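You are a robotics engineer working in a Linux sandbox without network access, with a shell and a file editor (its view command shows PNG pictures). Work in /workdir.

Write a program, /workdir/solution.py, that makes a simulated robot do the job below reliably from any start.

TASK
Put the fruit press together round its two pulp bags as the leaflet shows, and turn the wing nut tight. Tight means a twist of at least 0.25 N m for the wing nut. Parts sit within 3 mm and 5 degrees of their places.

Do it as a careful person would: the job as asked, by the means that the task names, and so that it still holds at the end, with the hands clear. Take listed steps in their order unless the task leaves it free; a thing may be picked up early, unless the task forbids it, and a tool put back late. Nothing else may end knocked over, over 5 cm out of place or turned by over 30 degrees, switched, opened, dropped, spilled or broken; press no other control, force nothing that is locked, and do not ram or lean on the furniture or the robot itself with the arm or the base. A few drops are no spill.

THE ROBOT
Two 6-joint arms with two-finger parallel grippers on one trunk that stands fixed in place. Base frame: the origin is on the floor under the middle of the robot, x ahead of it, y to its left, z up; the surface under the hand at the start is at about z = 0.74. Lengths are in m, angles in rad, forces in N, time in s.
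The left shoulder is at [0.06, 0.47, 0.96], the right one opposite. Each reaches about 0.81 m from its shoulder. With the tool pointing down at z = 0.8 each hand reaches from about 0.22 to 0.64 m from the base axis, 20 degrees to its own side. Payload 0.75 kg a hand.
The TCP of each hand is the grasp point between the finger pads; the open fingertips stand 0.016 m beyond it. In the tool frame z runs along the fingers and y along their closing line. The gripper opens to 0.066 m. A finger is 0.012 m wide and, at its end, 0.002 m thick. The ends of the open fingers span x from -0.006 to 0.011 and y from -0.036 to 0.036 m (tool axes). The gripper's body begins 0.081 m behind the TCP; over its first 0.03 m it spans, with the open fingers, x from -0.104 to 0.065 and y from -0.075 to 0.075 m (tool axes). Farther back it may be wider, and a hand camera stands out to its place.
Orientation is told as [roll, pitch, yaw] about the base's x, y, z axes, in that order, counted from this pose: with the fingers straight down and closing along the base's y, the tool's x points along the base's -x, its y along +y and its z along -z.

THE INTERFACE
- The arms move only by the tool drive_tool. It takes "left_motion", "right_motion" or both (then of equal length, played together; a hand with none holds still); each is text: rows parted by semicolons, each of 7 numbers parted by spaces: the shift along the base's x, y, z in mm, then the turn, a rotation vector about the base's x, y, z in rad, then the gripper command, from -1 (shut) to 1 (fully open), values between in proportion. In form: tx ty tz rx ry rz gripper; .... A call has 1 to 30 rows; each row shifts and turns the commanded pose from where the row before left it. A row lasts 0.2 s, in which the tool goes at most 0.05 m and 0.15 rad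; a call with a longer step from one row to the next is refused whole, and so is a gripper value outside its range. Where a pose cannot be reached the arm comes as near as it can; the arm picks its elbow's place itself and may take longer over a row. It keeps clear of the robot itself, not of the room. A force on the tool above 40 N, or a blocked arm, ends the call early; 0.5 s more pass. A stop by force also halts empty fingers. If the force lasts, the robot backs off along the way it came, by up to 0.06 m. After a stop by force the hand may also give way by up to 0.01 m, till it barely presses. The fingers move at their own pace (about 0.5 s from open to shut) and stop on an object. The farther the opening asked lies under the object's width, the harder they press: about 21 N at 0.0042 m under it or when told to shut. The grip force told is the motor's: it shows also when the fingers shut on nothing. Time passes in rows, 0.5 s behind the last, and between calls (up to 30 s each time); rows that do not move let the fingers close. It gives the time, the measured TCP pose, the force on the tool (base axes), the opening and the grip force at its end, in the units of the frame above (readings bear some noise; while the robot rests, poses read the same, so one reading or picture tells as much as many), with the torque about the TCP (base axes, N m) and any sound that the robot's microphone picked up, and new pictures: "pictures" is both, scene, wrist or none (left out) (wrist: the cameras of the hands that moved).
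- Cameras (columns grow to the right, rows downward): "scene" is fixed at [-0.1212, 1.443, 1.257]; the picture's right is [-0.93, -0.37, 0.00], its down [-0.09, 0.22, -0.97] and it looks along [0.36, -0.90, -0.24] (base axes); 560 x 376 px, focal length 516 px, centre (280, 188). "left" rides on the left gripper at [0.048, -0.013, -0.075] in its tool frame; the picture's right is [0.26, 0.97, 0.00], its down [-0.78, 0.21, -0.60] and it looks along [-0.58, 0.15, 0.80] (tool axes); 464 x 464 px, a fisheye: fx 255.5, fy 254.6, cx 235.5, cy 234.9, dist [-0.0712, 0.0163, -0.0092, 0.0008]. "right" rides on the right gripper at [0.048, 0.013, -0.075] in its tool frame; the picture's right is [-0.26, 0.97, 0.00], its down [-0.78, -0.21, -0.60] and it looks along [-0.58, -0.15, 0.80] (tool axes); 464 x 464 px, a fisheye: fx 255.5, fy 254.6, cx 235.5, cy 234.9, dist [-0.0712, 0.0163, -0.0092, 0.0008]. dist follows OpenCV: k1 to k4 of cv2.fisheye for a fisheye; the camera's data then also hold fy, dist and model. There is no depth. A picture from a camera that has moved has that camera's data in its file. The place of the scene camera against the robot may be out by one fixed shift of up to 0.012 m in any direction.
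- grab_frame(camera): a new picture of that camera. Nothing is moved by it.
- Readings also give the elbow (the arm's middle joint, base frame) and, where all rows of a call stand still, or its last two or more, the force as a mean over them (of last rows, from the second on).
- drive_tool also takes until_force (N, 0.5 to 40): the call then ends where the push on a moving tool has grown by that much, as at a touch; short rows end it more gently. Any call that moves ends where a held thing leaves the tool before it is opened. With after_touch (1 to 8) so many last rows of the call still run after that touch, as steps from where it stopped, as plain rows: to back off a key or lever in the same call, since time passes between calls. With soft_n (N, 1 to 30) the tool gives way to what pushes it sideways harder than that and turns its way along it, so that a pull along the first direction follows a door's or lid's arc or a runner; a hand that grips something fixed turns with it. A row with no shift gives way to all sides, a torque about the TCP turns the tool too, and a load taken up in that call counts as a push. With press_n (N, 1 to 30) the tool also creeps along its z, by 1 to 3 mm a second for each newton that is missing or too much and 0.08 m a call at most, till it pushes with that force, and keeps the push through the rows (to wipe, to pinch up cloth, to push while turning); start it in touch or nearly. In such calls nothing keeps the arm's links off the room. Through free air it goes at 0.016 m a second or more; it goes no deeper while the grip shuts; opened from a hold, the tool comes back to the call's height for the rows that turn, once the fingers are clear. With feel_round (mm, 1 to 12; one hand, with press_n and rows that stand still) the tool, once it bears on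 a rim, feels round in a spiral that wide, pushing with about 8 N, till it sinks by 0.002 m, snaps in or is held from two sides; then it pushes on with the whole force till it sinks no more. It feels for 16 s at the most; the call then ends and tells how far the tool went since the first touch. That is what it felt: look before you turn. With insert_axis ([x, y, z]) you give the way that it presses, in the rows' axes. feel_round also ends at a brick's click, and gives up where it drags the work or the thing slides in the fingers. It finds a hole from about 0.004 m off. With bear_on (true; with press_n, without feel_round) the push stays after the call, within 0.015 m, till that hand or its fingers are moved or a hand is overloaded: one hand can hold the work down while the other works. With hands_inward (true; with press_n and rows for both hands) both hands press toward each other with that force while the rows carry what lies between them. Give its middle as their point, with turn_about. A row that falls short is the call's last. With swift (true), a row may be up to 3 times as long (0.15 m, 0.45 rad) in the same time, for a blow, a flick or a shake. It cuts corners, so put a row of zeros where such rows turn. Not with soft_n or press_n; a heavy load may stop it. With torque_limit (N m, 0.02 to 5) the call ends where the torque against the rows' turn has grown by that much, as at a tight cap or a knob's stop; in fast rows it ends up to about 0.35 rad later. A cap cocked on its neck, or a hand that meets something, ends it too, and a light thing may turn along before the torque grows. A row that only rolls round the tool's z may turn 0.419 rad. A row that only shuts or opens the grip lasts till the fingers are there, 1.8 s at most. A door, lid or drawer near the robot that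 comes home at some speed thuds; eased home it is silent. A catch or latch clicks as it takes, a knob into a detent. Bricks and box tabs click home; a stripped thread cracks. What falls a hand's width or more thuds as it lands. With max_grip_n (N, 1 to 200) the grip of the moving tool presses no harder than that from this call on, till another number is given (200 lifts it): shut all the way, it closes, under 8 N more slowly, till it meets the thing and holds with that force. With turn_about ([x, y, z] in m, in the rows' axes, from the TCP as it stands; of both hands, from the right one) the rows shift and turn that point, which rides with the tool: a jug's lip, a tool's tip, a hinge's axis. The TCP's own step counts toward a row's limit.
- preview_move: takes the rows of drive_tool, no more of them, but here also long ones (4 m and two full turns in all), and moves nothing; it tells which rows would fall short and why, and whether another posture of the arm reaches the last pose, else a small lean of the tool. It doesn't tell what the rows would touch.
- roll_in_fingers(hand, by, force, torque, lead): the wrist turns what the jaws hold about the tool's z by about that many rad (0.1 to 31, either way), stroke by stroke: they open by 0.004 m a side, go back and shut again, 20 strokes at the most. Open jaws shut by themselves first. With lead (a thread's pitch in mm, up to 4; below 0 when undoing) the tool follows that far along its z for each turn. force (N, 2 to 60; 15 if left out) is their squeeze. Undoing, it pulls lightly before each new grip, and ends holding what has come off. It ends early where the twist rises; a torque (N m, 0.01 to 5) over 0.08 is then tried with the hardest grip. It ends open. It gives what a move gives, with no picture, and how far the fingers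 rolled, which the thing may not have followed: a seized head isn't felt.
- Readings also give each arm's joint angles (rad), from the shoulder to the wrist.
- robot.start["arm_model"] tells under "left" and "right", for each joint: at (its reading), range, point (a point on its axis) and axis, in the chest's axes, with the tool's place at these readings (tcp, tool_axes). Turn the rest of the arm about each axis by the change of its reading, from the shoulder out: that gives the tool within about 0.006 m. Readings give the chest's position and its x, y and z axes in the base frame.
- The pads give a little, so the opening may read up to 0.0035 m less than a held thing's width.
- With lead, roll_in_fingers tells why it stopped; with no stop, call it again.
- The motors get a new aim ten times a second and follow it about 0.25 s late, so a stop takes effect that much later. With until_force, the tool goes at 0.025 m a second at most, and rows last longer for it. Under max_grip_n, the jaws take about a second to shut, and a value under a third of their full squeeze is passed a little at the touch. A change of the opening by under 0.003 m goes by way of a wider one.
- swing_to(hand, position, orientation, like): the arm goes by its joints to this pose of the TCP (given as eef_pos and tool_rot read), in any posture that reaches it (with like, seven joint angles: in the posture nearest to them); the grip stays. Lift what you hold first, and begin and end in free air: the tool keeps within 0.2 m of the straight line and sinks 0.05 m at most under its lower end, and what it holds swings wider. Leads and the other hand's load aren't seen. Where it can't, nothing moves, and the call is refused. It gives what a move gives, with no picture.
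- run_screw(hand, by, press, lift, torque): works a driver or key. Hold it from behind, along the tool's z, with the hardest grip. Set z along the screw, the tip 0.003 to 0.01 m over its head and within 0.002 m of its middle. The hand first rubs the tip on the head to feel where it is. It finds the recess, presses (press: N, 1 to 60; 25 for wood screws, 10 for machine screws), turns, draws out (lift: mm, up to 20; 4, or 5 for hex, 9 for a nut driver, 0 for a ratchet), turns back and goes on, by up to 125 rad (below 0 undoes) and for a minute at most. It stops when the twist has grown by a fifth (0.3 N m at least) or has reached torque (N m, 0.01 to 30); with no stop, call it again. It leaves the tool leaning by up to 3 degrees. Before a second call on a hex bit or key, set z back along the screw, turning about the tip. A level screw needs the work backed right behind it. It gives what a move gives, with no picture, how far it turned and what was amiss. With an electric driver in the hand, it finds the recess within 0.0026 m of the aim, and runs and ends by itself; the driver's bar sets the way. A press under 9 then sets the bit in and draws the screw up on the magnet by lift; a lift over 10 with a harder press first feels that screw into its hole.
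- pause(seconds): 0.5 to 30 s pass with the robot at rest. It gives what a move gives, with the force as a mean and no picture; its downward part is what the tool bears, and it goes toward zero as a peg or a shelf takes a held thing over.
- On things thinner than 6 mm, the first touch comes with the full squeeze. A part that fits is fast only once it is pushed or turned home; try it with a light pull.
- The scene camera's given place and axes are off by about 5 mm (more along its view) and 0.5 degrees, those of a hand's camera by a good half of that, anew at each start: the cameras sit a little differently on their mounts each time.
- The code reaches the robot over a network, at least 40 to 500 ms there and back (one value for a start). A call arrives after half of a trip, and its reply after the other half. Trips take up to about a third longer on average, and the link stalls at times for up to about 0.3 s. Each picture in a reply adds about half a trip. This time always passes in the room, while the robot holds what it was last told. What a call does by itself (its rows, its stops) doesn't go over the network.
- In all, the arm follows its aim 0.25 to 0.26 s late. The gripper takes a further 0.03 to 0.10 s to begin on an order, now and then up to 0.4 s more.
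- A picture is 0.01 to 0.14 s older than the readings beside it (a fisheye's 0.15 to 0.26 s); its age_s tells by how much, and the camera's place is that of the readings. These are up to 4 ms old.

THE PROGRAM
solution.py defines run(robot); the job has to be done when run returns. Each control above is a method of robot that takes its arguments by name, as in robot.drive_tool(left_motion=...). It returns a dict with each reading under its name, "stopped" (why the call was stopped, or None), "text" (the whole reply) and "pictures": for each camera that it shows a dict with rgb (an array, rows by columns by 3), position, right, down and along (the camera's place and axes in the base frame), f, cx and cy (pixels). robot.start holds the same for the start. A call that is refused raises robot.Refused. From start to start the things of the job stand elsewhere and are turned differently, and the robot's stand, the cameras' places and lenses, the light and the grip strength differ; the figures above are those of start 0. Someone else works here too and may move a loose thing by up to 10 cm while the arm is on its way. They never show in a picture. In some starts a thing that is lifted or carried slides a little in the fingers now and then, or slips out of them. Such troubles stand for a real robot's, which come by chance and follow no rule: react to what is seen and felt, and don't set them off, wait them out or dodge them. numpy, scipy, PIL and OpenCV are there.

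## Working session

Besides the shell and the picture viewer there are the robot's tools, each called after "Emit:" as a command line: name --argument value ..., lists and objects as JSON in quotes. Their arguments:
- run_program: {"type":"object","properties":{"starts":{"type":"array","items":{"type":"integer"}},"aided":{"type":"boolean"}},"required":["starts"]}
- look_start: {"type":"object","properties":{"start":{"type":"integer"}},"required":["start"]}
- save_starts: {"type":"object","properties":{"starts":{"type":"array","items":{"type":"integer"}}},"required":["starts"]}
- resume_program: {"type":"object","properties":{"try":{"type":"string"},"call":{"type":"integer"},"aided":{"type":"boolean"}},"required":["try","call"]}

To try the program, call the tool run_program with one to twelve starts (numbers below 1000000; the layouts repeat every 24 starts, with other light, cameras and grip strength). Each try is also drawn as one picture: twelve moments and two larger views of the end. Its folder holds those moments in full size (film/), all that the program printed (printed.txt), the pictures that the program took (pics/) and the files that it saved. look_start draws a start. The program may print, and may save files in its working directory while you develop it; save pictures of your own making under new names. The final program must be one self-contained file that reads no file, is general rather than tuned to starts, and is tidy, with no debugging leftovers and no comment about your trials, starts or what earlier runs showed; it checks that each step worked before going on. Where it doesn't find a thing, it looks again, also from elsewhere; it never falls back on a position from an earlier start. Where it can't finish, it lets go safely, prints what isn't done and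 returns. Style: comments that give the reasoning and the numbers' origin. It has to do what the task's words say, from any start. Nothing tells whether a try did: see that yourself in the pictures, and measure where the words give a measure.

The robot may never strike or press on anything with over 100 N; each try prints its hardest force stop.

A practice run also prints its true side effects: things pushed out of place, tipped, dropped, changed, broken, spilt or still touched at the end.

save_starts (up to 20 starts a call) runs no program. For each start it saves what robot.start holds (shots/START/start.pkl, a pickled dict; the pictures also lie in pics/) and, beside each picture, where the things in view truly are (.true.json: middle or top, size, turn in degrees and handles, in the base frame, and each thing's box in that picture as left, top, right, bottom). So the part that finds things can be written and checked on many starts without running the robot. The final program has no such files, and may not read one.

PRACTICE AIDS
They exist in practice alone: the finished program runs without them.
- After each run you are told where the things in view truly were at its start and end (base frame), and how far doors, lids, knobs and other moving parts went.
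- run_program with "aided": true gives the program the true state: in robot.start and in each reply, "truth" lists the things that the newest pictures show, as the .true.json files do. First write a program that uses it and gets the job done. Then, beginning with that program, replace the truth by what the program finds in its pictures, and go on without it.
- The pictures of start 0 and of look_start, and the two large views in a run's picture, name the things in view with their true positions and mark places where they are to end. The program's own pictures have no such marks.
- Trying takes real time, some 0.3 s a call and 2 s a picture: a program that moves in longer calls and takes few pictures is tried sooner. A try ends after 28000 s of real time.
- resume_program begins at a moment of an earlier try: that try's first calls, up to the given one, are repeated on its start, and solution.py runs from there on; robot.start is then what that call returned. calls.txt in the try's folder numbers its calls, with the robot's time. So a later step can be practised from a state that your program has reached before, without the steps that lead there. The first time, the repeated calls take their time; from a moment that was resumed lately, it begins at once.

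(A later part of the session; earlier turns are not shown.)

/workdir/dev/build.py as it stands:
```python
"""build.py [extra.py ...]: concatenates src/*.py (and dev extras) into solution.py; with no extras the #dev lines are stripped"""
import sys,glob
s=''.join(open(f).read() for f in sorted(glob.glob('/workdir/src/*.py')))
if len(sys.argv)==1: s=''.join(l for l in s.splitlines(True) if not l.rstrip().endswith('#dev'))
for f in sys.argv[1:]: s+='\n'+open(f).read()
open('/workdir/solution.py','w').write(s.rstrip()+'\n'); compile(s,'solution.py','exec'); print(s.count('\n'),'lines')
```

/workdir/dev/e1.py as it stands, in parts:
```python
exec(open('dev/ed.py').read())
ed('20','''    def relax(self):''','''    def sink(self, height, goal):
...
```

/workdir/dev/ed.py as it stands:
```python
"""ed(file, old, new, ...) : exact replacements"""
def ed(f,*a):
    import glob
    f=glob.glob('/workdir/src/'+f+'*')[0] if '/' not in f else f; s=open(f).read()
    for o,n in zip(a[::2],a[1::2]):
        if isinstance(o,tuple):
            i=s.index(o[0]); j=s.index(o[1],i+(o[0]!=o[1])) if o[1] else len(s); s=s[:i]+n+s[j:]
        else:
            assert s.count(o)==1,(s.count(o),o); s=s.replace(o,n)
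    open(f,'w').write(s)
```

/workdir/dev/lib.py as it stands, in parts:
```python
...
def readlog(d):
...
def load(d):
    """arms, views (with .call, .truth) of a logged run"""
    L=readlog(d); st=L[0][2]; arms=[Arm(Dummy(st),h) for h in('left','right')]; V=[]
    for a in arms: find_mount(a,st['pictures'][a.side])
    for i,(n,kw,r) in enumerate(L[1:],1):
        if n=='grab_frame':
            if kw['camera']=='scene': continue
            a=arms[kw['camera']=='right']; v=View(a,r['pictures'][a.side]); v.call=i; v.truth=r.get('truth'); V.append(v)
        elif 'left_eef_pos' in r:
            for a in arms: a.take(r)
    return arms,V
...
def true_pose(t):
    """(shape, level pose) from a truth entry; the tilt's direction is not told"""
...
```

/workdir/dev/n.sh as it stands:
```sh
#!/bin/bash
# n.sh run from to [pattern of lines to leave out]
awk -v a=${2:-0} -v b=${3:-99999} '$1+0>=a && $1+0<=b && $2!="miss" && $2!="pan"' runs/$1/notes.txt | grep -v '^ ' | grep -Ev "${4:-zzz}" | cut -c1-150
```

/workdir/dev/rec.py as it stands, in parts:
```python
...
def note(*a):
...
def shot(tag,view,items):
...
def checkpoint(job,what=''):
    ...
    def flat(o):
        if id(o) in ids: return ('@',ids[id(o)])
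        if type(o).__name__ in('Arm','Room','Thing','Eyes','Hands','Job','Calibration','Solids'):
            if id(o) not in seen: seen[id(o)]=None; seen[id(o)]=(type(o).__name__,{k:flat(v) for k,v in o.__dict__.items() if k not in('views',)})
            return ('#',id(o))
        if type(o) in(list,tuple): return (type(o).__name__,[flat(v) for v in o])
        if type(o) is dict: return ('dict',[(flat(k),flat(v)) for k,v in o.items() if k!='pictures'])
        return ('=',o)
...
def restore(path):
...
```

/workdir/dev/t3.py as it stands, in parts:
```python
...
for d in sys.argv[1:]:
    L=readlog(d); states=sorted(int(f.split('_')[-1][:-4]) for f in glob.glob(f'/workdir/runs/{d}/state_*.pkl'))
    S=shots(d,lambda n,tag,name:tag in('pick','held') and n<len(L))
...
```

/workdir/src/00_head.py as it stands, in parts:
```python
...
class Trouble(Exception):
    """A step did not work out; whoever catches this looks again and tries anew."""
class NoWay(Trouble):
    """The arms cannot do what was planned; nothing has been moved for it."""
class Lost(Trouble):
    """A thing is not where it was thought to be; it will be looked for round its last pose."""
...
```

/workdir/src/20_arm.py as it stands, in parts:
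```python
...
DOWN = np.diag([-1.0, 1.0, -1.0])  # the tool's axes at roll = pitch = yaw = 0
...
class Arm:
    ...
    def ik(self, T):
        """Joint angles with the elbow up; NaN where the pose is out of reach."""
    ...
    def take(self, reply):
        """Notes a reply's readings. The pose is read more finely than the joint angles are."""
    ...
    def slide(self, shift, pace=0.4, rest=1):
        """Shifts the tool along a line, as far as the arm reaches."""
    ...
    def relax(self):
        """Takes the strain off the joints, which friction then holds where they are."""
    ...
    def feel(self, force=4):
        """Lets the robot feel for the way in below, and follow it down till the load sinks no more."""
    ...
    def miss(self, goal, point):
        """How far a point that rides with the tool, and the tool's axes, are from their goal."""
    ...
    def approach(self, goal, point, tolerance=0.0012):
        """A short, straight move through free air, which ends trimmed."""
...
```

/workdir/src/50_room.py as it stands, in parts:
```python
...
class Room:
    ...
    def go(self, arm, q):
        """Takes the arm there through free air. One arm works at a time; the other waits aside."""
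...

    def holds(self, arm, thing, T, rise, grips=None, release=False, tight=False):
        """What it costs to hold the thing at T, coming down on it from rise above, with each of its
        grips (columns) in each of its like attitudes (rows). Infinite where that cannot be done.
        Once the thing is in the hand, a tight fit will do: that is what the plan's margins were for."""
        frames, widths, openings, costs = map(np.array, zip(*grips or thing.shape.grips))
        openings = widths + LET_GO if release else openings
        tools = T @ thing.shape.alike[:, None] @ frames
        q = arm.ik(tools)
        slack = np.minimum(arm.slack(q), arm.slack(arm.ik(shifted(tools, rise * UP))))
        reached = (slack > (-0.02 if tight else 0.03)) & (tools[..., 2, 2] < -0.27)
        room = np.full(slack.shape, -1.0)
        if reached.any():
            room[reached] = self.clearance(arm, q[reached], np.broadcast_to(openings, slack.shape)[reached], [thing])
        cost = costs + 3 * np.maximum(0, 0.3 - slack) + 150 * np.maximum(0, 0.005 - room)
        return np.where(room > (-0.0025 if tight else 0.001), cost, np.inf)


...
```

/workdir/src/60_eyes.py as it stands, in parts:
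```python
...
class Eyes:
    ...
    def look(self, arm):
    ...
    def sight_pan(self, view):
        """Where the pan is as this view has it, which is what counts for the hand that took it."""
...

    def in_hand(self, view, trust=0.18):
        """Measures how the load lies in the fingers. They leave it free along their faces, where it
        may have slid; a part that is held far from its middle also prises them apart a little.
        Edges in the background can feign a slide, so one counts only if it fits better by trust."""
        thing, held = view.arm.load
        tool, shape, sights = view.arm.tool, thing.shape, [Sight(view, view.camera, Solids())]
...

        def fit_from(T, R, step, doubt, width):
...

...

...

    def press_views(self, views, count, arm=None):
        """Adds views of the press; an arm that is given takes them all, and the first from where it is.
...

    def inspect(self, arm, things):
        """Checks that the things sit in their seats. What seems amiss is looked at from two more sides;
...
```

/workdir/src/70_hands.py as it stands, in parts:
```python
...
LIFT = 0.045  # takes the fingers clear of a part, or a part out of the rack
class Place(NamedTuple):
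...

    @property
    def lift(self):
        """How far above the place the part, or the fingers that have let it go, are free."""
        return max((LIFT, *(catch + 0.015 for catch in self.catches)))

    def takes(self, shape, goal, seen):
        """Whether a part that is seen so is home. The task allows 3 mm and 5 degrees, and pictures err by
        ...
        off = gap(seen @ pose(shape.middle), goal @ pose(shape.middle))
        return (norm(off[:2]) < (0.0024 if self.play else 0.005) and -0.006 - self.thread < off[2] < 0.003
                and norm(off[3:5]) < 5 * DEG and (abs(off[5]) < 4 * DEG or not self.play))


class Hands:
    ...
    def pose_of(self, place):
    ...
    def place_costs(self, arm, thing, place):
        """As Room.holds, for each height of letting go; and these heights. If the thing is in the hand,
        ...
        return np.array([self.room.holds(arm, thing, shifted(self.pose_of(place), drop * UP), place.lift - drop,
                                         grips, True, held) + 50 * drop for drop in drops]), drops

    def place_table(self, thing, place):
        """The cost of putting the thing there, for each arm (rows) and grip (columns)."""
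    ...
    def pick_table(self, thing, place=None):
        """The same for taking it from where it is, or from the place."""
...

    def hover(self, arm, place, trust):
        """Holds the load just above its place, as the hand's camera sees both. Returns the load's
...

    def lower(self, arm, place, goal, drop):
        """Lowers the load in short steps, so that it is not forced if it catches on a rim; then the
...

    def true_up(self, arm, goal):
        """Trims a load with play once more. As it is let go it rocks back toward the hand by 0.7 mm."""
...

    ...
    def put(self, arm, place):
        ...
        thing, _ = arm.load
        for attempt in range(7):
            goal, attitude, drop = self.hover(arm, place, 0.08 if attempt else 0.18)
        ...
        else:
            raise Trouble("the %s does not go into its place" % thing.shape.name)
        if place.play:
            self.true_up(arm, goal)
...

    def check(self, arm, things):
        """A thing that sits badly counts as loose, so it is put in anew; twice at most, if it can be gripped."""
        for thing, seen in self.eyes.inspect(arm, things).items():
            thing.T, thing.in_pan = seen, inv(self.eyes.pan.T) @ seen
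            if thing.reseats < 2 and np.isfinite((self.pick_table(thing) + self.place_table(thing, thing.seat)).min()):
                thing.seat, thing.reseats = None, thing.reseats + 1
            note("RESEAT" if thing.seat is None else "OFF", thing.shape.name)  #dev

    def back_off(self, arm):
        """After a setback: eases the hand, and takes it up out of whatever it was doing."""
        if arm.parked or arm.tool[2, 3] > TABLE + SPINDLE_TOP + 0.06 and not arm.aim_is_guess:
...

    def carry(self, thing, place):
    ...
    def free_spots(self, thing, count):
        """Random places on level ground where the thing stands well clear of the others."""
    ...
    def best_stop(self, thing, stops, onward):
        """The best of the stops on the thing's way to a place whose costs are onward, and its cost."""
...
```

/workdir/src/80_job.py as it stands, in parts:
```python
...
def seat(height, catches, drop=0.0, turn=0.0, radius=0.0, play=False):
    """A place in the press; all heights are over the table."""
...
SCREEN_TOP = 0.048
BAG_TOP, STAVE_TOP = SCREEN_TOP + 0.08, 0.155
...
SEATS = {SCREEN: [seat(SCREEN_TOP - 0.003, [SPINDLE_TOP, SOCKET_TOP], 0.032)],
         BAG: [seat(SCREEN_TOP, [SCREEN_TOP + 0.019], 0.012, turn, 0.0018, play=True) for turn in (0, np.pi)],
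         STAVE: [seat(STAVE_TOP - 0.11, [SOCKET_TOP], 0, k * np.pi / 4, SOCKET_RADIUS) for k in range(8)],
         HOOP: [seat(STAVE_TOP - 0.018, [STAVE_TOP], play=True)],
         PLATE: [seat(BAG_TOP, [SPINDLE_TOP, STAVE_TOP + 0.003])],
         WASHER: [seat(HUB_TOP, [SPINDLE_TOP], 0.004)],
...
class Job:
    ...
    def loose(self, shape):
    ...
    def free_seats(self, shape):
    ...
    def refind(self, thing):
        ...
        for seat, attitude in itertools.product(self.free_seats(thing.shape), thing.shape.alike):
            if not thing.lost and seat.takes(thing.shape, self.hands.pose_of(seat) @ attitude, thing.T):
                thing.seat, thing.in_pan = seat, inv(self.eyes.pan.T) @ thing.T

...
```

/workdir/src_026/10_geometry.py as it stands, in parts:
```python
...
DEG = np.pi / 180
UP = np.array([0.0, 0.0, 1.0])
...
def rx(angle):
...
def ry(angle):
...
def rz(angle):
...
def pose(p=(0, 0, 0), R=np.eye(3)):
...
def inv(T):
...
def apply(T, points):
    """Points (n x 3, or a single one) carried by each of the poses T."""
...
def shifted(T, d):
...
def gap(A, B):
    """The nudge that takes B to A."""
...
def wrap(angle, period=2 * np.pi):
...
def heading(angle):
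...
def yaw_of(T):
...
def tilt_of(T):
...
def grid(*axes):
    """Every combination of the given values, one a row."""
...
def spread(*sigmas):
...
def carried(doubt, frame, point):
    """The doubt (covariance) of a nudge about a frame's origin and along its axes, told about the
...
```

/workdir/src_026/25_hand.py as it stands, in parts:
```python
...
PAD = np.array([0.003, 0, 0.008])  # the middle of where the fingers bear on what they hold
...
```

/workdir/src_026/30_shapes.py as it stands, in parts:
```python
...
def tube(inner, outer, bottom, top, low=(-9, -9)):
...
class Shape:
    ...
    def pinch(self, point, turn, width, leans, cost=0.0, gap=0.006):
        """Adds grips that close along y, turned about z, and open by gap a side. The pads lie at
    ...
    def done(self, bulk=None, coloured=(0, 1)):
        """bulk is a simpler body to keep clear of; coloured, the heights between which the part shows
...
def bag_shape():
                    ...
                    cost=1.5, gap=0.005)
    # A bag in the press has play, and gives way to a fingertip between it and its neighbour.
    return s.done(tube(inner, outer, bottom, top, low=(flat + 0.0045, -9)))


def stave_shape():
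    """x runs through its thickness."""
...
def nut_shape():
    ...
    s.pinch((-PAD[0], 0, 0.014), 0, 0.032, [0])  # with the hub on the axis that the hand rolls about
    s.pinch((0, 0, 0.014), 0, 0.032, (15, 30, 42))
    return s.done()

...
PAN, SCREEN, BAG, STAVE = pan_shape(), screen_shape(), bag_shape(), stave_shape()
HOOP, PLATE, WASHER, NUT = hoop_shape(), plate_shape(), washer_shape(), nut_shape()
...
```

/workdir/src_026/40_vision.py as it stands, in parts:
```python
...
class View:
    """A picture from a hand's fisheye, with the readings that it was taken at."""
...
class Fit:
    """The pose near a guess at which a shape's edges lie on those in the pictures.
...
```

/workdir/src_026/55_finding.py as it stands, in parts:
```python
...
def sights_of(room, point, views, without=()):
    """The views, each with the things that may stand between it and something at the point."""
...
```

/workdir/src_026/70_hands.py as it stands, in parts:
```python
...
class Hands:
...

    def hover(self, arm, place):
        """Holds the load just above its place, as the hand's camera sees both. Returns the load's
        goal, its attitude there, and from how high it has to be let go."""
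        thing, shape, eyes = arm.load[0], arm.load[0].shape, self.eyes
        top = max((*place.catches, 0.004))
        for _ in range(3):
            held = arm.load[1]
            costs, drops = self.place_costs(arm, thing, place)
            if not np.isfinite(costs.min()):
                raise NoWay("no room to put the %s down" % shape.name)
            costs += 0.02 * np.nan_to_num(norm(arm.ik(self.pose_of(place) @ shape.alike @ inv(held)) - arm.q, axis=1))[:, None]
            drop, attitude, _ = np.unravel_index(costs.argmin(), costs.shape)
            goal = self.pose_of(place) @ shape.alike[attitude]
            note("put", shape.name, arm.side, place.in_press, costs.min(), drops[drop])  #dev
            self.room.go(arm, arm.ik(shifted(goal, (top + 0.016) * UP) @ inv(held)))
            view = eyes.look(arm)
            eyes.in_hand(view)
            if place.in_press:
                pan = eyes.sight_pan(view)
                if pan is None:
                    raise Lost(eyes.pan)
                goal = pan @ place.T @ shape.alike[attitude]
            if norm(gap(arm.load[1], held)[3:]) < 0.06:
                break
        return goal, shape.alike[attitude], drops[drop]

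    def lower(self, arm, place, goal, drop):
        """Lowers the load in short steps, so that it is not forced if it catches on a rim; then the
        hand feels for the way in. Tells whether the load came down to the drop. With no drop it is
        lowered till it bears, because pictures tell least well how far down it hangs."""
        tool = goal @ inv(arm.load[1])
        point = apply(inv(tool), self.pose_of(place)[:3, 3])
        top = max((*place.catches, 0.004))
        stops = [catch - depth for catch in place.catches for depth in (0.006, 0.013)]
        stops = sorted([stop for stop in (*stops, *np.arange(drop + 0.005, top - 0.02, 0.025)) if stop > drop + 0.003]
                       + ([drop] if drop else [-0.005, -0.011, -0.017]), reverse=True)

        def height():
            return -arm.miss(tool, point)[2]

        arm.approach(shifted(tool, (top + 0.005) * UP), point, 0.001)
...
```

```bash
cd /workdir; cat > dev/t11.py <<'EOF'
"""t11.py run from to name: true moves of things near the hand"""
exec(open('/workdir/dev/lib.py').read())
d,a,b,name=sys.argv[1],int(sys.argv[2]),int(sys.argv[3]),sys.argv[4]; L=readlog(d); w=open(f'/workdir/runs/{d}/notes.txt').read().split(); first=int(w[0]) if w[1]=='resumed' else 0
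known=[]
for k in range(a,b+1):
    nm,kw,r=L[k-first]; side='left' if 'left_motion' in kw or kw.get('hand')=='left' or kw.get('camera')=='left' else 'right'
    tr=[t for t in r.get('truth') or [] if name in t['name']]; new=[]
    for t in tr:
        c=np.r_[t['centre'],t['tilt']*.001]
        if not any(norm(c-o)<.0025 for o in known): new.append('%s y%d t%d'%((np.array(t['centre'])*1e3).astype(int),t['yaw'],t['tilt'])); known.append(c)
    rows=len(kw.get(side+'_motion','').split(';'))
    print(k,nm[:5],side[0],rows,(np.array(r.get(side+'_eef_pos',[0,0,0]))*1e3).astype(int),np.round(r.get(side+'_tool_rot',[0]),2),'o%.1f'%(r.get(side+'_opening',0)*1e3),'F%.0f'%norm(r.get(side+'_force',[0])),(r.get('stopped') or '')[:20],' | '.join(new) if k>a else '', 'SOUND '+r['text'].split('ound')[1][:40] if 'sound' in r.get('text','').lower() else '')
EOF
python dev/t11.py 027_start276 374 401 stave; python dev/t11.py 027_start267 523 534 stave;  python dev/t11.py 027_start268 496 508 stave
```

```text
374 drive l 4 [575 274 863] [ 0.   -0.26 -1.58] o19.2 F2   
375 drive l 2 [576 273 857] [ 0.   -0.26 -1.58] o19.2 F4   
376 drive l 1 [576 273 857] [ 0.   -0.26 -1.58] o7.7 F5   
377 drive l 7 [575 274 900] [ 0.   -0.26 -1.58] o7.7 F4  [574 275 848] y-91 t0 
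378 grab_ l 1 [0 0 0] [0] o0.0 F0   
379 drive l 6 [531 232 959] [-0.   -0.27 -1.6 ] o7.7 F7  [531 233 907] y-91 t0 
380 drive l 9 [ 419   49 1067] [ 0.27 -0.3  -2.26] o7.7 F4  [ 429   42 1016] y-125 t14 
381 drive l 10 [427  42 931] [ 0.02 -0.27 -2.2 ] o7.7 F4  [428  43 879] y-125 t1 
382 grab_ l 1 [0 0 0] [0] o0.0 F0   
383 drive l 3 [429  49 918] [-0.   -0.23 -2.18] o7.7 F3  [431  53 866] y-124 t2 
384 drive l 2 [428  49 919] [-0.   -0.23 -2.18] o7.7 F13   
385 drive l 2 [429  48 919] [ 0.   -0.23 -2.18] o7.7 F12  [431  51 868] y-124 t2 
386 drive l 2 [429  46 920] [ 0.   -0.24 -2.18] o7.7 F2   
387 drive l 2 [428  47 919] [-0.   -0.23 -2.18] o7.7 F6   
388 drive l 3 [428  44 911] [ 0.01 -0.24 -2.18] o8.0 F15  [430  48 861] y-124 t4 
389 drive l 2 [426  41 910] [ 0.01 -0.25 -2.18] o8.0 F16  [429  46 860] y-124 t6 
390 drive l 2 [421  36 908] [ 0.02 -0.25 -2.19] o8.0 F16  [426  43 858] y-125 t11 
391 drive l 2 [418  32 905] [ 0.02 -0.26 -2.2 ] o8.0 F15  [424  41 856] y-125 t14 
392 drive l 2 [415  28 902] [ 0.03 -0.26 -2.2 ] o7.7 F18  [422  38 854] y-125 t18 
393 drive l 2 [409  21 894] [ 0.03 -0.27 -2.21] o8.0 F18  [418  34 849] y-126 t26 
394 drive l 2 [408  20 896] [ 0.03 -0.27 -2.22] o7.7 F12   
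395 drive l 1 [408  20 897] [ 0.04 -0.27 -2.22] o21.8 F11  [422  -9 808] y142 t90 
396 drive l 6 [409  19 938] [ 0.04 -0.27 -2.22] o21.8 F4   
397 grab_ l 1 [0 0 0] [0] o0.0 F0   
398 drive l 12 [363  85 977] [-0.06 -0.01 -0.73] o21.8 F12   
399 drive l 5 [363  85 949] [-0.06 -0.01 -0.72] o21.8 F2   
400 drive l 1 [363  86 948] [-0.06 -0.01 -0.72] o65.9 F2   
401 grab_ l 1 [0 0 0] [0] o0.0 F0   
523 drive l 2 [423 128 927] [-0.01 -0.26 -0.84] o8.0 F2   
524 drive l 3 [422 129 916] [-0.01 -0.26 -0.84] o8.0 F3  [424 135 865] y-48 t2 
525 drive l 2 [423 129 912] [-0.01 -0.27 -0.84] o8.0 F6  [424 134 861] y-47 t3 
526 drive l 2 [424 128 912] [-0.01 -0.28 -0.84] o8.0 F9   
527 drive l 2 [424 127 912] [-0.01 -0.28 -0.84] o8.0 F7   
528 drive l 1 [426 127 913] [-0.01 -0.28 -0.84] o22.0 F1  [493 145 766] y31 t90 
529 drive l 6 [425 126 955] [-0.01 -0.28 -0.84] o22.0 F5  [516 157 744] y25 t90 
530 grab_ l 1 [0 0 0] [0] o0.0 F0   
531 drive l 12 [365  82 987] [-0.08  0.01  0.49] o22.0 F11   
532 drive l 5 [373  72 953] [-0.04  0.02  0.5 ] o22.0 F11   
533 drive l 1 [373  72 952] [-0.03  0.02  0.5 ] o65.8 F11   
534 grab_ l 1 [0 0 0] [0] o0.0 F0   
496 drive l 2 [ 357 -114  929] [ 0.01 -0.58 -1.52] o7.8 F17   
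497 drive l 3 [ 357 -114  918] [ 0.01 -0.59 -1.52] o7.8 F3  [ 355 -120  868] y-85 t5 
498 drive l 2 [ 357 -114  912] [ 0.01 -0.59 -1.52] o7.8 F3  [ 355 -120  862] y-85 t5 
499 drive l 2 [ 358 -115  909] [ 0.02 -0.6  -1.52] o7.8 F9  [ 356 -122  860] y-84 t5 
500 drive l 2 [ 358 -117  909] [ 0.02 -0.61 -1.52] o7.8 F8   
501 drive l 2 [ 359 -118  909] [ 0.02 -0.62 -1.52] o7.8 F14   
502 drive l 1 [ 358 -117  908] [ 0.02 -0.61 -1.52] o21.7 F1  [ 355 -139  851] y-80 t24 
503 drive l 6 [ 357 -115  949] [ 0.02 -0.61 -1.52] o21.7 F5   
504 grab_ l 1 [0 0 0] [0] o0.0 F0   
505 drive l 1 [ 357 -114  976] [ 0.02 -0.6  -1.52] o21.7 F11   
506 drive l 16 [457 -19 970] [0.51 0.01 3.05] o21.7 F9   
507 drive l 1 [456 -20 969] [0.52 0.01 3.04] o66.0 F15   
508 grab_ l 1 [0 0 0] [0] o0.0 F0   
```

```bash
cd /workdir; cat dev/sv.py; python dev/sv.py 2 027_start276:378 :382 027_start267:379 :382 :390 :490 027_start268:488 :495
```

```text
"""sv.py scale run:call ...: noted fits of several runs, uncropped"""
exec(open('/workdir/dev/lib.py').read())
S=float(sys.argv[1]); ims=[]; want={}
for a in sys.argv[2:]:
    d,n=a.split(':'); d=d or last; last=d; want.setdefault(d,[]).append(int(n))
for d,ns in want.items():
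    for n,tag,v,cam,items in shots(d,lambda n,tag,name:n in ns):
        im=overlay(v,items,S,cam=cam,crop=S>1.3); cv2.putText(im,'%s %d %s'%(d[-3:],n,tag),(2,12),0,.45,(255,255,0)); ims.append(im)
sheet(ims)
```

View /workdir/v/a.png

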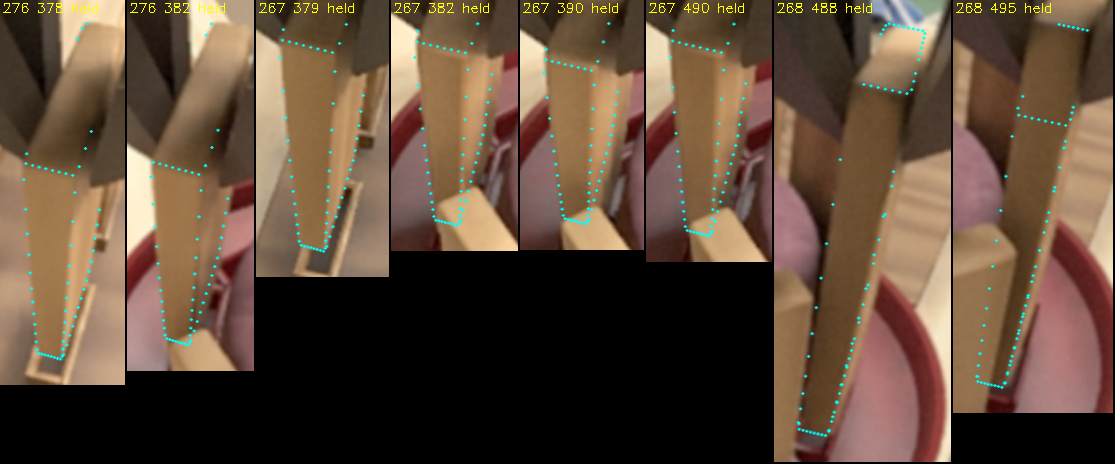

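```bash
cd /workdir; cat > dev/st.py <<'EOF'
"""st.py run-prefix: statistics from the notes"""
import glob,sys,collections,numpy as np
np.set_printoptions(suppress=True,precision=2,linewidth=180)
S=collections.defaultdict(list); tries=collections.defaultdict(list)
for f in sorted(glob.glob('/workdir/runs/%s*/notes.txt'%sys.argv[1])):
    N=[l.replace('[',' ').replace(']',' ').split() for l in open(f) if l[0].isdigit()]; name=None; where=None; k=0; drop=None; bags=[]
    for w in N:
        if w[1]=='pick': name=w[w.index('left' if 'left' in w else 'right')-1]; where='pick'; k=0
        if w[1]=='put': where='hover'; drop=w[-1]; press='True' in w
        if w[1]=='held': v=[float(x) for x in w[2+(w[2]=='SLID'):]]; S[name,where].append([w[2]=='SLID',*v[:3],np.linalg.norm(v[3:6]),np.linalg.norm(v[6:9])])
        if w[1] in('caught',): k+=1
        if w[1]=='check' and where=='hover': tries[name].append(k); where=None
        if w[1]=='sits' and w[3]=='bag': bags.append('%s:d%s(%s %s %d°)'%(w[0],drop,w[6],w[7],float(w[11])/17.5))
    print(f.split('/')[-2][-3:],*bags[:7])
for k,v in sorted(S.items()):
    v=np.array(v); print(k,len(v),'slid',int(v[:,0].sum()),'still',np.percentile(v[:,1],[0,5,25,50]),'slid-still',np.percentile(v[:,2]-v[:,1],[50,95,100]),'n',np.percentile(v[:,3],[0,50]),'mm',np.percentile(v[:,4],[50,95]),'mrad',np.percentile(v[:,5],[50,95]))
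for k,v in tries.items(): print(k,'catches',np.bincount(v))
EOF
python dev/st.py 027; dev/n.sh 027_start269 465 490 | head -40
```

```text
265 216:d0(-0.7 -1.8 0°) 243:d0.012(1.5 0.7 0°) 243:d0.012(3.0 -2.1 -3°) 247:d0.012(2.5 -2.4 -4°) 273:d0.008(2.7 -1.2 0°) 273:d0.008(-1.7 -0.8 0°) 278:d0.008(2.7 -1.0 0°)
266 195:d0(-0.5 -0.6 0°) 240:d0.004(0.5 2.1 0°) 240:d0.004(6.0 -3.2 -5°) 244:d0.004(2.8 -4.0 -6°) 266:d0.012(3.3 0.7 1°) 266:d0.012(-0.2 -1.6 0°) 271:d0.012(2.8 1.0 2°)
267 215:d0(-0.1 0.1 0°) 241:d0.012(0.1 0.2 0°) 241:d0.012(3.4 1.5 2°) 246:d0.012(2.5 1.1 3°) 276:d0(2.7 -2.6 -4°) 276:d0(-0.4 0.1 0°) 280:d0(2.6 -2.8 -5°)
268 151:d0(-1.7 -0.8 0°) 183:d0.012(1.4 -0.8 -1°) 183:d0.012(3.0 -2.7 -4°) 187:d0.012(3.0 -2.4 -4°)
269 234:d0(0.7 -0.9 0°) 279:d0.012(-0.0 1.0 0°) 279:d0.012(2.6 -2.9 -3°) 284:d0.012(2.3 -2.7 -3°) 311:d0.012(2.7 -0.7 0°) 311:d0.012(0.5 -0.8 0°) 315:d0.012(2.6 -0.8 0°)
271 217:d0(-0.2 -0.5 0°) 248:d0.004(0.8 1.3 0°) 248:d0.004(5.2 -2.2 -6°) 253:d0.004(3.1 -3.4 -7°) 277:d0.012(3.6 1.3 0°) 277:d0.012(0.8 -0.9 0°) 282:d0.012(3.2 1.1 1°)
275 185:d0(-2.5 0.4 0°) 190:d0(-2.7 0.4 0°) 223:d0(-0.0 -1.9 0°)
276 222:d0(0.5 0.1 0°) 258:d0.004(1.2 0.1 0°) 258:d0.004(2.1 -0.2 -1°)
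277 183:d0(-0.9 -0.3 0°) 223:d0.012(4.1 1.8 1°) 223:d0.012(0.5 0.4 0°) 227:d0.012(2.9 2.1 1°) 257:d0.004(0.1 0.9 0°) 257:d0.004(4.4 0.3 -2°) 263:d0.004(2.7 -0.0 -2°)
278 184:d0(-0.5 0.7 0°) 208:d0.012(0.2 -1.2 0°) 208:d0.012(2.5 0.3 3°) 213:d0.012(3.0 1.9 3°) 236:d0.008(3.4 -2.7 -3°) 236:d0.008(-0.6 -0.3 0°) 240:d0.008(3.1 -2.4 -4°)
('bag', 'hover') 44 slid 0 still [0.63 0.66 0.71 0.75] slid-still [0.01 0.05 0.08] n [49. 86.] mm [0.44 0.94] mrad [ 7.33 17.66]
('bag', 'pick') 41 slid 0 still [0.65 0.67 0.75 0.76] slid-still [0.   0.05 0.06] n [48. 86.] mm [1.5  3.92] mrad [15.09 59.2 ]
('hoop', 'hover') 4 slid 0 still [0.64 0.64 0.65 0.65] slid-still [0.   0.02 0.03] n [ 80. 118.] mm [1.24 3.71] mrad [18.36 41.86]
('hoop', 'pick') 4 slid 0 still [0.67 0.67 0.67 0.69] slid-still [-0.    0.04  0.04] n [ 87. 118.] mm [2.26 3.44] mrad [39.05 58.71]
('nut', 'hover') 4 slid 0 still [0.77 0.77 0.77 0.78] slid-still [0.02 0.03 0.03] n [ 87.  101.5] mm [0.22 0.22] mrad [ 6.13 18.16]
('nut', 'pick') 4 slid 0 still [0.73 0.74 0.78 0.81] slid-still [0.01 0.06 0.07] n [ 87.  101.5] mm [0.94 1.52] mrad [ 9.26 16.62]
('plate', 'hover') 4 slid 0 still [0.76 0.76 0.76 0.77] slid-still [-0.    0.01  0.01] n [105. 111.] mm [0.17 0.27] mrad [ 3.59 10.29]
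('plate', 'pick') 4 slid 0 still [0.79 0.8  0.82 0.83] slid-still [0.01 0.03 0.04] n [105.  111.5] mm [0.59 0.67] mrad [3.64 7.78]
('screen', 'hover') 11 slid 0 still [0.77 0.77 0.78 0.81] slid-still [0.01 0.03 0.03] n [79. 81.] mm [0.37 0.5 ] mrad [ 6.43 16.64]
('screen', 'pick') 11 slid 0 still [0.71 0.74 0.79 0.82] slid-still [0.   0.05 0.05] n [78. 81.] mm [0.49 0.75] mrad [ 9.34 18.03]
('stave', 'hover') 88 slid 4 still [0.46 0.52 0.63 0.76] slid-still [0.01 0.13 0.19] n [52. 64.] mm [1.03 7.91] mrad [12.44 52.48]
('stave', 'pick') 56 slid 2 still [0.56 0.61 0.77 0.85] slid-still [0.01 0.17 0.25] n [52. 65.] mm [1.4 7.1] mrad [14.09 46.62]
('washer', 'hover') 9 slid 0 still [0.8  0.8  0.87 0.87] slid-still [0.02 0.08 0.08] n [57. 58.] mm [0.55 1.18] mrad [ 8.6 21.1]
('washer', 'pick') 10 slid 0 still [0.8  0.8  0.83 0.85] slid-still [0.02 0.04 0.04] n [57. 58.] mm [1.52 2.65] mrad [11.24 19.85]
screen catches [8 2]
bag catches [29  4]
stave catches [45  5  2  1  1  0  0  0  2]
hoop catches [4]
plate catches [1 3]
washer catches [4]
nut catches [2]
465 held  0.897 0.893 64 [-0.2 0.5 0.3 -2.3 0.9 -3.1]
465    true held [-2.9 3.1 -2.0] yaw 0 tilt 0 0.3
465 put stave left True 0.0557 0
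468 held  0.634 0.63 64 [0.2 0.0 0.5 6.0 0.8 13.2]
468    true held [-1.1 2.6 -0.5] yaw 1 tilt 0 0.6
472 push 4.0 3.8 (-1.8 1.4 6.6)
472 caught 0.0133 [-0.6 1.1 -17.1 3.3 5.2 2.6] (-1.8 1.4 6.6)
474 put stave left True 0.0217 0
476 held  0.704 0.727 64 [0.6 -0.6 -0.1 6.8 11.5 -3.2]
476    true held [-0.9 2.8 -0.4] yaw 1 tilt 1 0.8
483 push 3.8 3.7 (6.3 -4.6 9.7)
483 caught 0.0133 [-1.9 3.2 -17.0 16.5 4.0 -3.5] (6.3 -4.6 9.7)
485 put stave left True 0.00273 0
487 held  0.69 0.671 65 [0.8 0.2 -0.7 -1.2 11.4 1.8]
487    true held [-2.0 5.0 -3.7] yaw 1 tilt 1 1.0
```

```bash
cd /workdir; cat > dev/t10.py <<'EOF'
exec(open('/workdir/dev/lib.py').read())
for d in sys.argv[1:]:
    L=readlog(d); N=[l.split() for l in open(f'/workdir/runs/{d}/notes.txt') if l[0].isdigit()]; first=int(N[0][0]) if N[0][1]=='resumed' else 0; cnt=0
    for i,w in enumerate(N):
        if w[1]=='pick': gi=w[5] if 'bag' in w else None
        if w[1]=='put' and 'bag' in w and 'True' in w:
            side=w[4]; n=int(w[0]); nx=next((v for v in N[i+1:] if v[1] in('check','put','TROUBLE')),None)
            if not nx or nx[1]!='check': continue
            cnt+=1
            if cnt>2: break
            P=None; out=[]; last=None; end=next(k for k in range(n,int(nx[0])) if L[k-first][0]=='drive_tool' and L[k-first][2][side+'_opening']>.0485)
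            for k in range(n,int(nx[0])+1):
                p=[t for t in L[k-first][2].get('truth') or [] if t['name']=='press pan']
                if p: P=true_pose(p[0])[1]
            bags=lambda k:[t for t in L[k-first][2].get('truth') or [] if t['name']=='pulp bag' and norm((np.array(t['centre'])-P[:3,3])[:2])<.04]
            tcp=np.array(L[end-first][2][side+'_eef_pos']); G=min((P@s.T for s in SEATS[BAG]),key=lambda G:norm(apply(G,[.026,0,.04])-tcp))
            for k in range(end-3,end+3):
                b=bags(k)
                if not b: continue
                t=min(b,key=lambda t:norm(apply(G,[.026,0,.04])-t['centre'])); e=(apply(inv(G),np.array(t['centre']))-[.0257,0,.04])*1e3
                r=L[k-first][2]; out.append('%d,%d,%d y%d t%d%s'%(*np.round(e),round(wrap(yaw_of(true_pose(t)[1])-yaw_of(G),np.pi)/DEG),t['tilt'],'*%.0f'%(r[side+'_opening']*1e3) if k==end else ''))
            o=[u for u in b if u is not t]; eo=(apply(inv(G),np.array(o[0]['centre']))-[-.0293,0,.04])*1e3 if o else np.zeros(3)
            R=Rotation.from_euler('xyz',L[end-first][2][side+'_tool_rot']).as_matrix()@DOWN
            print(d[-3:],n,side[0],'g',gi,'d',w[-1],'lean %.1f'%(G[:3,:3].T@R[:,2])[1],'|',' > '.join(out),'| other',eo[:2].round(0))
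EOF
python dev/t10.py $(cd runs; ls -d 027*) 2>&1 | cut -c1-220
```

```text
265 199 l g 47 d 0 lean -0.4 | 0,-1,0 y0 t1 > 1,-3,5 y0 t1 > 0,-2,0 y0 t1 > 0,-2,0 y0 t0*60 > 0,-2,0 y0 t0 > 0,-2,0 y0 t0 | other [0. 0.]
265 227 l g 9 d 0.012 lean 0.4 | -1,0,14 y0 t0 > -2,1,14 y0 t0 > 0,1,14 y0 t0 > 1,0,0 y0 t0*57 > 1,0,0 y0 t0 > 1,0,0 y0 t0 | other [-2.  2.]
266 180 l g 47 d 0 lean -0.4 | 0,-2,12 y-1 t1 > 0,-2,6 y-1 t1 > 0,-2,3 y-1 t1 > 0,-2,0 y-1 t0*59 > 0,-2,0 y-1 t0 > 0,-2,0 y-1 t0 | other [0. 0.]
266 228 l g 9 d 0.004 lean 0.3 | 0,-1,14 y0 t1 > -1,1,9 y0 t0 > 0,2,7 y0 t1 > -1,2,0 y0 t0*53 > -1,2,0 y0 t0 > -1,2,0 y0 t0 | other [-3.  4.]
267 199 l g 9 d 0 lean 0.4 | 1,0,7 y0 t1 > 1,0,2 y-1 t1 > 1,0,2 y0 t1 > 0,0,0 y0 t0*61 > 0,0,0 y0 t0 > 0,0,0 y0 t0 | other [0. 0.]
267 226 l g 47 d 0.012 lean -0.4 | -2,-2,25 y-1 t1 > -1,-2,25 y-1 t1 > 0,-2,12 y-1 t1 > 0,-1,0 y-2 t0*56 > 0,-1,0 y-2 t0 > 0,-1,0 y-2 t0 | other [-3. -1.]
268 135 l g 53 d 0 lean -0.6 | -1,0,5 y-1 t2 > -2,-2,5 y-1 t1 > -1,-2,5 y-1 t1 > -2,-1,0 y-1 t0*60 > -2,-1,0 y-1 t0 > -2,-1,0 y-1 t0 | other [0. 0.]
268 161 l g 12 d 0.012 lean 0.5 | 1,0,13 y0 t0 > 1,0,13 y0 t0 > 1,-1,12 y0 t0 > 1,-1,0 y0 t0*57 > 1,-1,0 y0 t0 > 1,-1,0 y0 t0 | other [-3.  2.]
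269 218 l g 47 d 0 lean -0.3 | 0,-1,16 y0 t1 > 1,-2,10 y0 t0 > 0,-1,5 y0 t0 > 0,-1,0 y0 t0*61 > 0,-1,0 y0 t0 > 0,-1,0 y0 t0 | other [0. 0.]
269 262 l g 9 d 0.012 lean 0.4 | 2,0,15 y0 t1 > 2,0,11 y0 t1 > 0,2,11 y0 t1 > 0,1,0 y0 t0*53 > 0,1,0 y0 t0 > 0,1,0 y0 t0 | other [-1.  3.]
271 201 l g 47 d 0 lean -0.3 | -1,1,15 y1 t1 > 1,0,7 y1 t1 > 1,0,2 y1 t1 > -1,1,0 y1 t0*60 > -1,1,0 y1 t0 > -1,1,0 y1 t0 | other [0. 0.]
271 229 l g 9 d 0.004 lean 0.4 | 1,2,6 y0 t1 > 1,2,6 y0 t1 > 1,2,6 y0 t1 > 1,1,0 y0 t0*53 > 1,1,0 y0 t0 > 1,1,0 y0 t0 | other [-3.  3.]
275 171 l g 9 d 0 lean 0.3 | 0,1,15 y0 t1 > 0,0,4 y0 t1 > -1,1,4 y0 t1 > -3,0,0 y0 t0*61 > -3,0,0 y0 t0 > -3,0,0 y0 t0 | other [0. 0.]
275 203 l g 47 d 0 lean -0.3 | 2,-2,12 y0 t1 > 2,-2,12 y0 t1 > 2,-2,12 y0 t1 > 0,-1,0 y-1 t0*54 > 0,-1,0 y-1 t0 > 0,-1,0 y-1 t0 | other [-1. -1.]
276 205 r g 12 d 0 lean 0.5 | -1,0,14 y1 t1 > 0,0,6 y1 t1 > 0,1,4 y1 t1 > 0,1,0 y1 t0*60 > 0,1,0 y1 t0 > 0,1,0 y1 t0 | other [0. 0.]
276 235 l g 9 d 0.004 lean 0.4 | -1,3,11 y1 t1 > 1,1,7 y0 t0 > 1,1,7 y0 t0 > 1,1,0 y0 t0*53 > 1,1,0 y0 t0 > 1,1,0 y0 t0 | other [-1.  2.]
277 163 l g 56 d 0 lean -0.8 | -1,-1,4 y-1 t2 > 1,-3,11 y-1 t1 > -1,-1,3 y-1 t2 > -1,0,0 y-1 t0*61 > -1,0,0 y-1 t0 > -1,0,0 y-1 t0 | other [0. 0.]
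277 204 r g 50 d 0.012 lean -0.5 | 1,0,13 y1 t0 > 0,0,13 y1 t0 > 0,0,13 y0 t0 > 0,0,0 y0 t0*57 > 0,0,0 y0 t0 > 0,0,0 y0 t0 | other [-3. -3.]
278 166 l g 9 d 0 lean 0.4 | 0,0,6 y0 t1 > 0,0,2 y0 t1 > -1,1,3 y0 t0 > -1,1,0 y0 t0*61 > -1,1,0 y0 t0 > -1,1,0 y0 t0 | other [0. 0.]
278 195 l g 47 d 0.012 lean -0.4 | 2,-1,27 y0 t0 > 0,-1,25 y-1 t1 > 0,-1,13 y-1 t0 > 0,-1,0 y-1 t0*57 > 0,-1,0 y-1 t0 > 0,-1,0 y-1 t0 | other [-3. -1.]
```

```bash
cd /workdir; cat > /tmp/e5.py <<'EOF'
exec(open('dev/ed.py').read())
ed('30',('    # A bag in the press has play','def stave_shape'),'''    return s.done(tube(inner, outer + 0.001, 0, top + 0.003, low=(flat, -9)))


''',
'''    s.pinch((0, 0, 0.014), 0, 0.032, (15, 30, 42))
''','''    for turn in (0, -22, 22, -40, 40):  # farther round, the fingers would meet the wings
        s.pinch((0, 0, 0.014), turn * DEG, 0.032, (0, 15, 30, 42, 54), cost=0.1 + abs(turn) / 40)
''')
ed('60',('    def in_hand(self','    def press_views'),'''    def load_seen(self, view, trust, sinks):
        """Where the load is. The fingers leave it free along their faces, where it may have turned, or
        slid by about one of the sinks; a part that is held far from its middle also prises them apart.
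        Edges in the background can feign a slide, so one counts only if it fits better by trust."""
        thing, held = view.arm.load
        tool, shape, sights = view.arm.tool, thing.shape, sights_of(self.room, thing.middle, [view], [thing])
        pad, sag = tool @ pose(PAD), 0.006 + 0.5 * abs(apply(held, shape.middle)[1])

        def fit_from(T, R, step, doubt, width):
            T = shifted(pad @ pose(R=R) @ inv(pad) @ T, step)
            return Fit(shape, T, carried(doubt, pad, T[:3, 3]), sights, np.geomspace(width, 0.8, 6))

        def evidence(fit):
            return (fit.score - 0.5) * fit.count

        firm = spread(0.001, 0.0007, 0.001, max(sag, 0.01), 0.015, 0.008)
        free = spread(0.002, 0.0003, 0.002, sag, 0.06, 0.006)
        still = max((fit_from(tool @ held, rx(droop), aside * tool[:3, 1], firm, 5) for droop, aside in
                     grid((0,) if sag < 0.02 else (-0.1, -0.05, 0, 0.05, 0.1), (-0.0015, 0, 0.0015))), key=evidence)
        start = still.T if still.score > 0.6 else tool @ held  # a true fit scores more than that
        slid = max((fit_from(start, ry(turn), -sink * UP, free, 6)
                    for sink, turn in grid(sinks, np.linspace(-0.45, 0.45, 7))), key=evidence)
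        has_slid = slid.score > 0.64 and evidence(slid) > evidence(still) + trust * max(still.count, 50)
        best = slid.T if has_slid else start  #dev
        note("held", "SLID" * int(has_slid), still.score, slid.score, still.count, gap(inv(tool) @ best, held) * 1e3)  #dev
        shot("held", view, [(shape, best)])  #dev
        return slid.T if has_slid else start

    def in_hand(self, view, trust=0.16, sinks=(0, 0.005, 0.01)):
        """Measures anew how the load lies in the fingers."""
        thing = view.arm.load[0]
        thing.T = self.load_seen(view, trust, sinks)
        view.arm.load = thing, inv(view.arm.tool) @ thing.T

''')
ed('50','def holds(self, arm, thing, T, rise, grips=None, release=False, tight=False):','def holds(self, arm, thing, T, rise, grips=None, release=False, tight=False, attitudes=None):',
'tools = T @ thing.shape.alike[:, None] @ frames','tools = T @ (thing.shape.alike if attitudes is None else attitudes)[:, None] @ frames')
ed('70','''    def takes(self''','''    def attitudes(self, shape):
        """The ways round in which a part may be put here; on a thread any will do."""
        return pose(R=rz(np.arange(24) * np.pi / 12)) if self.thread else shape.alike

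    def takes(self''',
'''grips, True, held) + 50 * drop for drop in drops]), drops''','''grips, True, held, place.attitudes(thing.shape))
                         + 30 * drop for drop in drops]), drops''',
('    def hover(self','    def true_up'),'''    def hover(self, arm, place):
        """Holds the load just above its place, as the hand's camera sees both. Returns the load's
        goal, its attitude there, and from how high it has to be let go."""
        thing, shape, eyes = arm.load[0], arm.load[0].shape, self.eyes
        attitudes = place.attitudes(shape)
        for _ in range(3):
            held = arm.load[1]
            costs, drops = self.place_costs(arm, thing, place)
            if not np.isfinite(costs.min()):
                raise NoWay("no room to put the %s down" % shape.name)
            way = norm(arm.ik(self.pose_of(place) @ attitudes @ inv(held)) - arm.q, axis=1)
            drop, attitude, _ = np.unravel_index((costs + 0.02 * np.nan_to_num(way)[:, None]).argmin(), costs.shape)
            drop, attitude = drops[drop], attitudes[attitude]
            goal = self.pose_of(place) @ attitude
            note("put", shape.name, arm.side, place.in_press, costs.min(), drop)  #dev
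            self.room.go(arm, arm.ik(shifted(goal, (max(place.top, drop) + 0.016) * UP) @ inv(held)))
            view = eyes.look(arm)
            if place.in_press:
                pan = eyes.sight_pan(view)
                if pan is None:
                    raise Lost(eyes.pan)
                goal = pan @ place.T @ attitude
            eyes.in_hand(view)
            if norm(gap(arm.load[1], held)[3:]) < 0.06:
                break
        return goal, attitude, drop

    def lower(self, arm, place, goal, drop):
        """Lowers the load in short steps, so that it is not forced if it catches on a rim; then the
        hand feels for the way in. Tells whether the load came down to the drop. With no drop it is
        aimed 2 mm too low, as pictures tell least well how far down it hangs; but one with play is kept
        2 mm too high, because bearing down bends the arm and pushes it aside."""
        tool = goal @ inv(arm.load[1])
        point = apply(inv(tool), self.pose_of(place)[:3, 3])
        stops = [catch - depth for catch in place.catches for depth in (0.006, 0.013)]
        stops = [stop for stop in (*stops, *np.arange(drop + 0.005, place.top - 0.02, 0.025)) if stop > drop + 0.003]

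        def height():
            return -arm.miss(tool, point)[2]

        arm.approach(shifted(tool, max(place.top + 0.005, drop) * UP), point, 0.001)
        for stop in sorted(stops, reverse=True) + [drop or (0.002 if place.play else -0.002)]:
            if height() > stop + 0.003 and not arm.sink(height, stop):
                caught = height()
                note("caught", stop, arm.miss(tool, point) * 1e3, arm.reply[arm.side + "_force"])  #dev
                if not place.feel:  # past the rim it finds its own way
                    return caught < max(drop + 0.004, min(place.catches or (0.027,)) - 0.011)
                if caught < max(place.drop + 0.002, min(0.004, place.top / 2)):
                    return True
                arm.relax()
                arm.approach(shifted(tool, (caught + 0.004) * UP), point, 0.001)
                arm.feel()
                note("felt", arm.miss(tool, point) * 1e3)  #dev
                if height() > max(caught - 0.003, drop + 0.004):
                    return False
            note("down", stop, arm.miss(shifted(tool, stop * UP), point) * 1e3, arm.reply[arm.side + "_force"])  #dev
            if not place.feel and place.in_press and norm(arm.miss(tool, point)[:2]) > 0.007:
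                return False  # it stands on the rim, and tips in the fingers
        return height() < max(drop, 0.001) + 0.004

    def went_in(self, arm, place, goal):
        """A stave that stands on its socket's rim may creep up in the fingers, and would fall if let go."""
        if place.feel or place.play or not place.in_press:
            return True
        middle = pose(arm.load[0].shape.middle)
        off = gap(self.eyes.load_seen(self.eyes.look(arm), 0.1, np.arange(-0.02, 0.006, 0.005)) @ middle, goal @ middle)
        note("went", off * 1e3)  #dev
        return off[2] < place.top - 0.008 and norm(off[3:5]) < 7 * DEG

''',
'''    @property
    def lift(self):''','''    @property
    def top(self):
        return max((*self.catches, 0.004))

    @property
    def lift(self):''',
'return max((LIFT, *(catch + 0.015 for catch in self.catches)))','return max(LIFT, self.top + 0.015)',
('        for attempt in range(7):','        else:\n            raise Trouble("the %s does not go'),'''        for attempt in range(9):
            goal, attitude, drop = self.hover(arm, place)
            # If two tries miss alike, the pictures are biased; the next ones go round the aim.
            aside = (attempt > 1) * (0.003 if place.feel else 0.001) * heading(2.4 * attempt)
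            if self.lower(arm, place, shifted(goal, aside), drop) and self.went_in(arm, place, goal):
                break
            # The touch may have shifted it in the fingers. That is best seen up where nothing hides it.
            arm.relax()
            rise = max(place.lift, place.in_press * (STAVE_TOP + 0.005 - place.T[2, 3]))
            arm.slide((goal[2, 3] + rise - (arm.tool @ arm.load[1])[2, 3]) * UP, rest=2)
            self.eyes.in_hand(self.eyes.look(arm), 0.06, np.arange(-0.015, 0.011, 0.005))
''',
('    def check(self','    def back_off'),'''    def check(self, arm, things):
        """A thing that sits badly is put in anew; twice at most, and only if it can be gripped."""
        for thing, seen in self.eyes.inspect(arm, things).items():
            thing.T, thing.in_pan, thing.reseats = seen, inv(self.eyes.pan.T) @ seen, thing.reseats + 1
            note("OFF", thing.shape.name)  #dev
            if thing.reseats <= 2:
                with contextlib.suppress(NoWay):
                    return self.carry(thing, thing.seat)

''',
'def takes(self, shape, goal, seen):','def takes(self, shape, goal, seen, roughly=False):',
'''        return (norm(off[:2]) < (0.0024 if self.play else 0.005) and -0.006 - self.thread < off[2] < 0.003
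                and norm(off[3:5]) < 5 * DEG and (abs(off[5]) < 4 * DEG or not self.play))''',
'''        near = norm(off[:2]) < 0.0024 and abs(off[5]) < 4 * DEG if self.play and not roughly else norm(off[:2]) < 0.005
        return near and -0.006 - self.thread < off[2] < 0.003 and norm(off[3:5]) < 5 * DEG''')
ed('80','[SCREEN_TOP + 0.019], 0.012, turn, 0.0018','[SCREEN_TOP + 0.019], 0.028, turn, 0.0018',
'''            if not thing.lost and seat.takes(thing.shape, self.hands.pose_of(seat) @ attitude, thing.T):
''','''            goal = self.hands.pose_of(seat) @ attitude
            if not thing.lost and seat.takes(thing.shape, goal, thing.T, roughly=thing.shape is BAG):
''')
EOF
python /tmp/e5.py; python dev/build.py dev/rec.py dev/x3.py; python dev/undefined.py
cat >> dev/lib.py <<'EOF'
def replay(d,state,upto):
    """the job saved at that call, and the views taken from there up to a later call"""
    L=readlog(d); w=open(f'/workdir/runs/{d}/notes.txt').read().split(); first=int(w[0]) if w[1]=='resumed' else 0
    job=restore(f'/workdir/runs/{d}/state_{state}.pkl'); views=[]; arms={a.side:a for a in job.room.arms}
    for t in job.room.things:
        if t.mishaps.shape[1]!=len(t.shape.grips): t.mishaps=np.zeros((2,len(t.shape.grips)))
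    for k in range(state+1,upto+1):
        nm,kw,r=L[k-first]
        if nm=='grab_frame': v=View(arms[kw['camera']],r['pictures'][kw['camera']]); v.call=k; v.truth=r.get('truth'); views.append(v)
        else:
            for s,a in arms.items():
                if s+'_motion' in kw or kw.get('hand')==s: a.take(r)
    return job,views
EOF
ls runs/027_start267/state_5* runs/027_start278/state_6* runs/027_start277/state_8* runs/027_start276/state_4*; dev/n.sh 027_start267 540 760
cat > /tmp/t.py <<'EOF'
exec(open('/workdir/dev/lib.py').read())
for d in ('027_start277','027_start278'):
    st=max(int(f.split('_')[-1][:-4]) for f in glob.glob(f'runs/{d}/state_*')); job,_=replay(d,st,st); nut=job.loose(NUT)[0]; h=job.hands
    p=h.pick_table(nut); o=h.place_table(nut,SEATS[NUT][0]); print(d,nut.middle,tilt_of(nut.T)/DEG,nut.quality,len(NUT.grips),'pick',p.min(1),'place',o.min(1),'direct',(p+o).min())
    c=time.time(); print(h.best_stop(nut,h.free_spots(nut,120),o)[1],time.time()-c)
job,_=replay('027_start276',222,222); h=job.hands; b=job.loose(BAG)[0]; c,dr=h.place_costs(job.room.arms[0],b,job.free_seats(BAG)[0]); print(dr,c.min((1,2)),c.min(1).argmin(1))
EOF
python /tmp/t.py
```

```text
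2309 lines
undefined set()
unused ['__add__', '__getattr__']
runs/027_start267/state_541.pkl
runs/027_start276/state_408.pkl
runs/027_start277/state_808.pkl
runs/027_start277/state_811.pkl
runs/027_start277/state_814.pkl
runs/027_start278/state_622.pkl
runs/027_start278/state_649.pkl
runs/027_start278/state_652.pkl
runs/027_start278/state_655.pkl
541 checkpoint stave t 883.9 cpu 67.8 MB 282
549 in press stave 0.214 206 -0.361 [-9.3 10.3 4.0 121.9 75.9 73.8]
601 stock () (stave)
609 stock ((stave 0.592) (stave 0.585)) (stave)
656 stock ((stave 0.581)) (stave)
704 stock () (stave)
754 TROUBLE not to be found: stave
757 checkpoint stave t 1451.7 cpu 196.6 MB 282
027_start277 [0.6779 0.2564 0.7589] 0.4956804159469962 0.7140366165519446 62 pick [1.4167    inf] place [0.6024 0.018 ] direct 2.6467896579550736
3.2821690566897352 0.32860660552978516
027_start278 [0.3294 0.3522 0.7609] 21.778383434832165 0.6301723488477065 62 pick [1.9633    inf] place [0.018  0.2117] direct 3.1749180584893284
3.2109180584893284 0.41539478302001953
[0.    0.004 0.008 0.012 0.016 0.02  0.024 0.028] [   inf    inf    inf 1.2758 1.0219 0.9146 0.7517 0.8717] [ 0  0  0 10  9  9  9  9]
```

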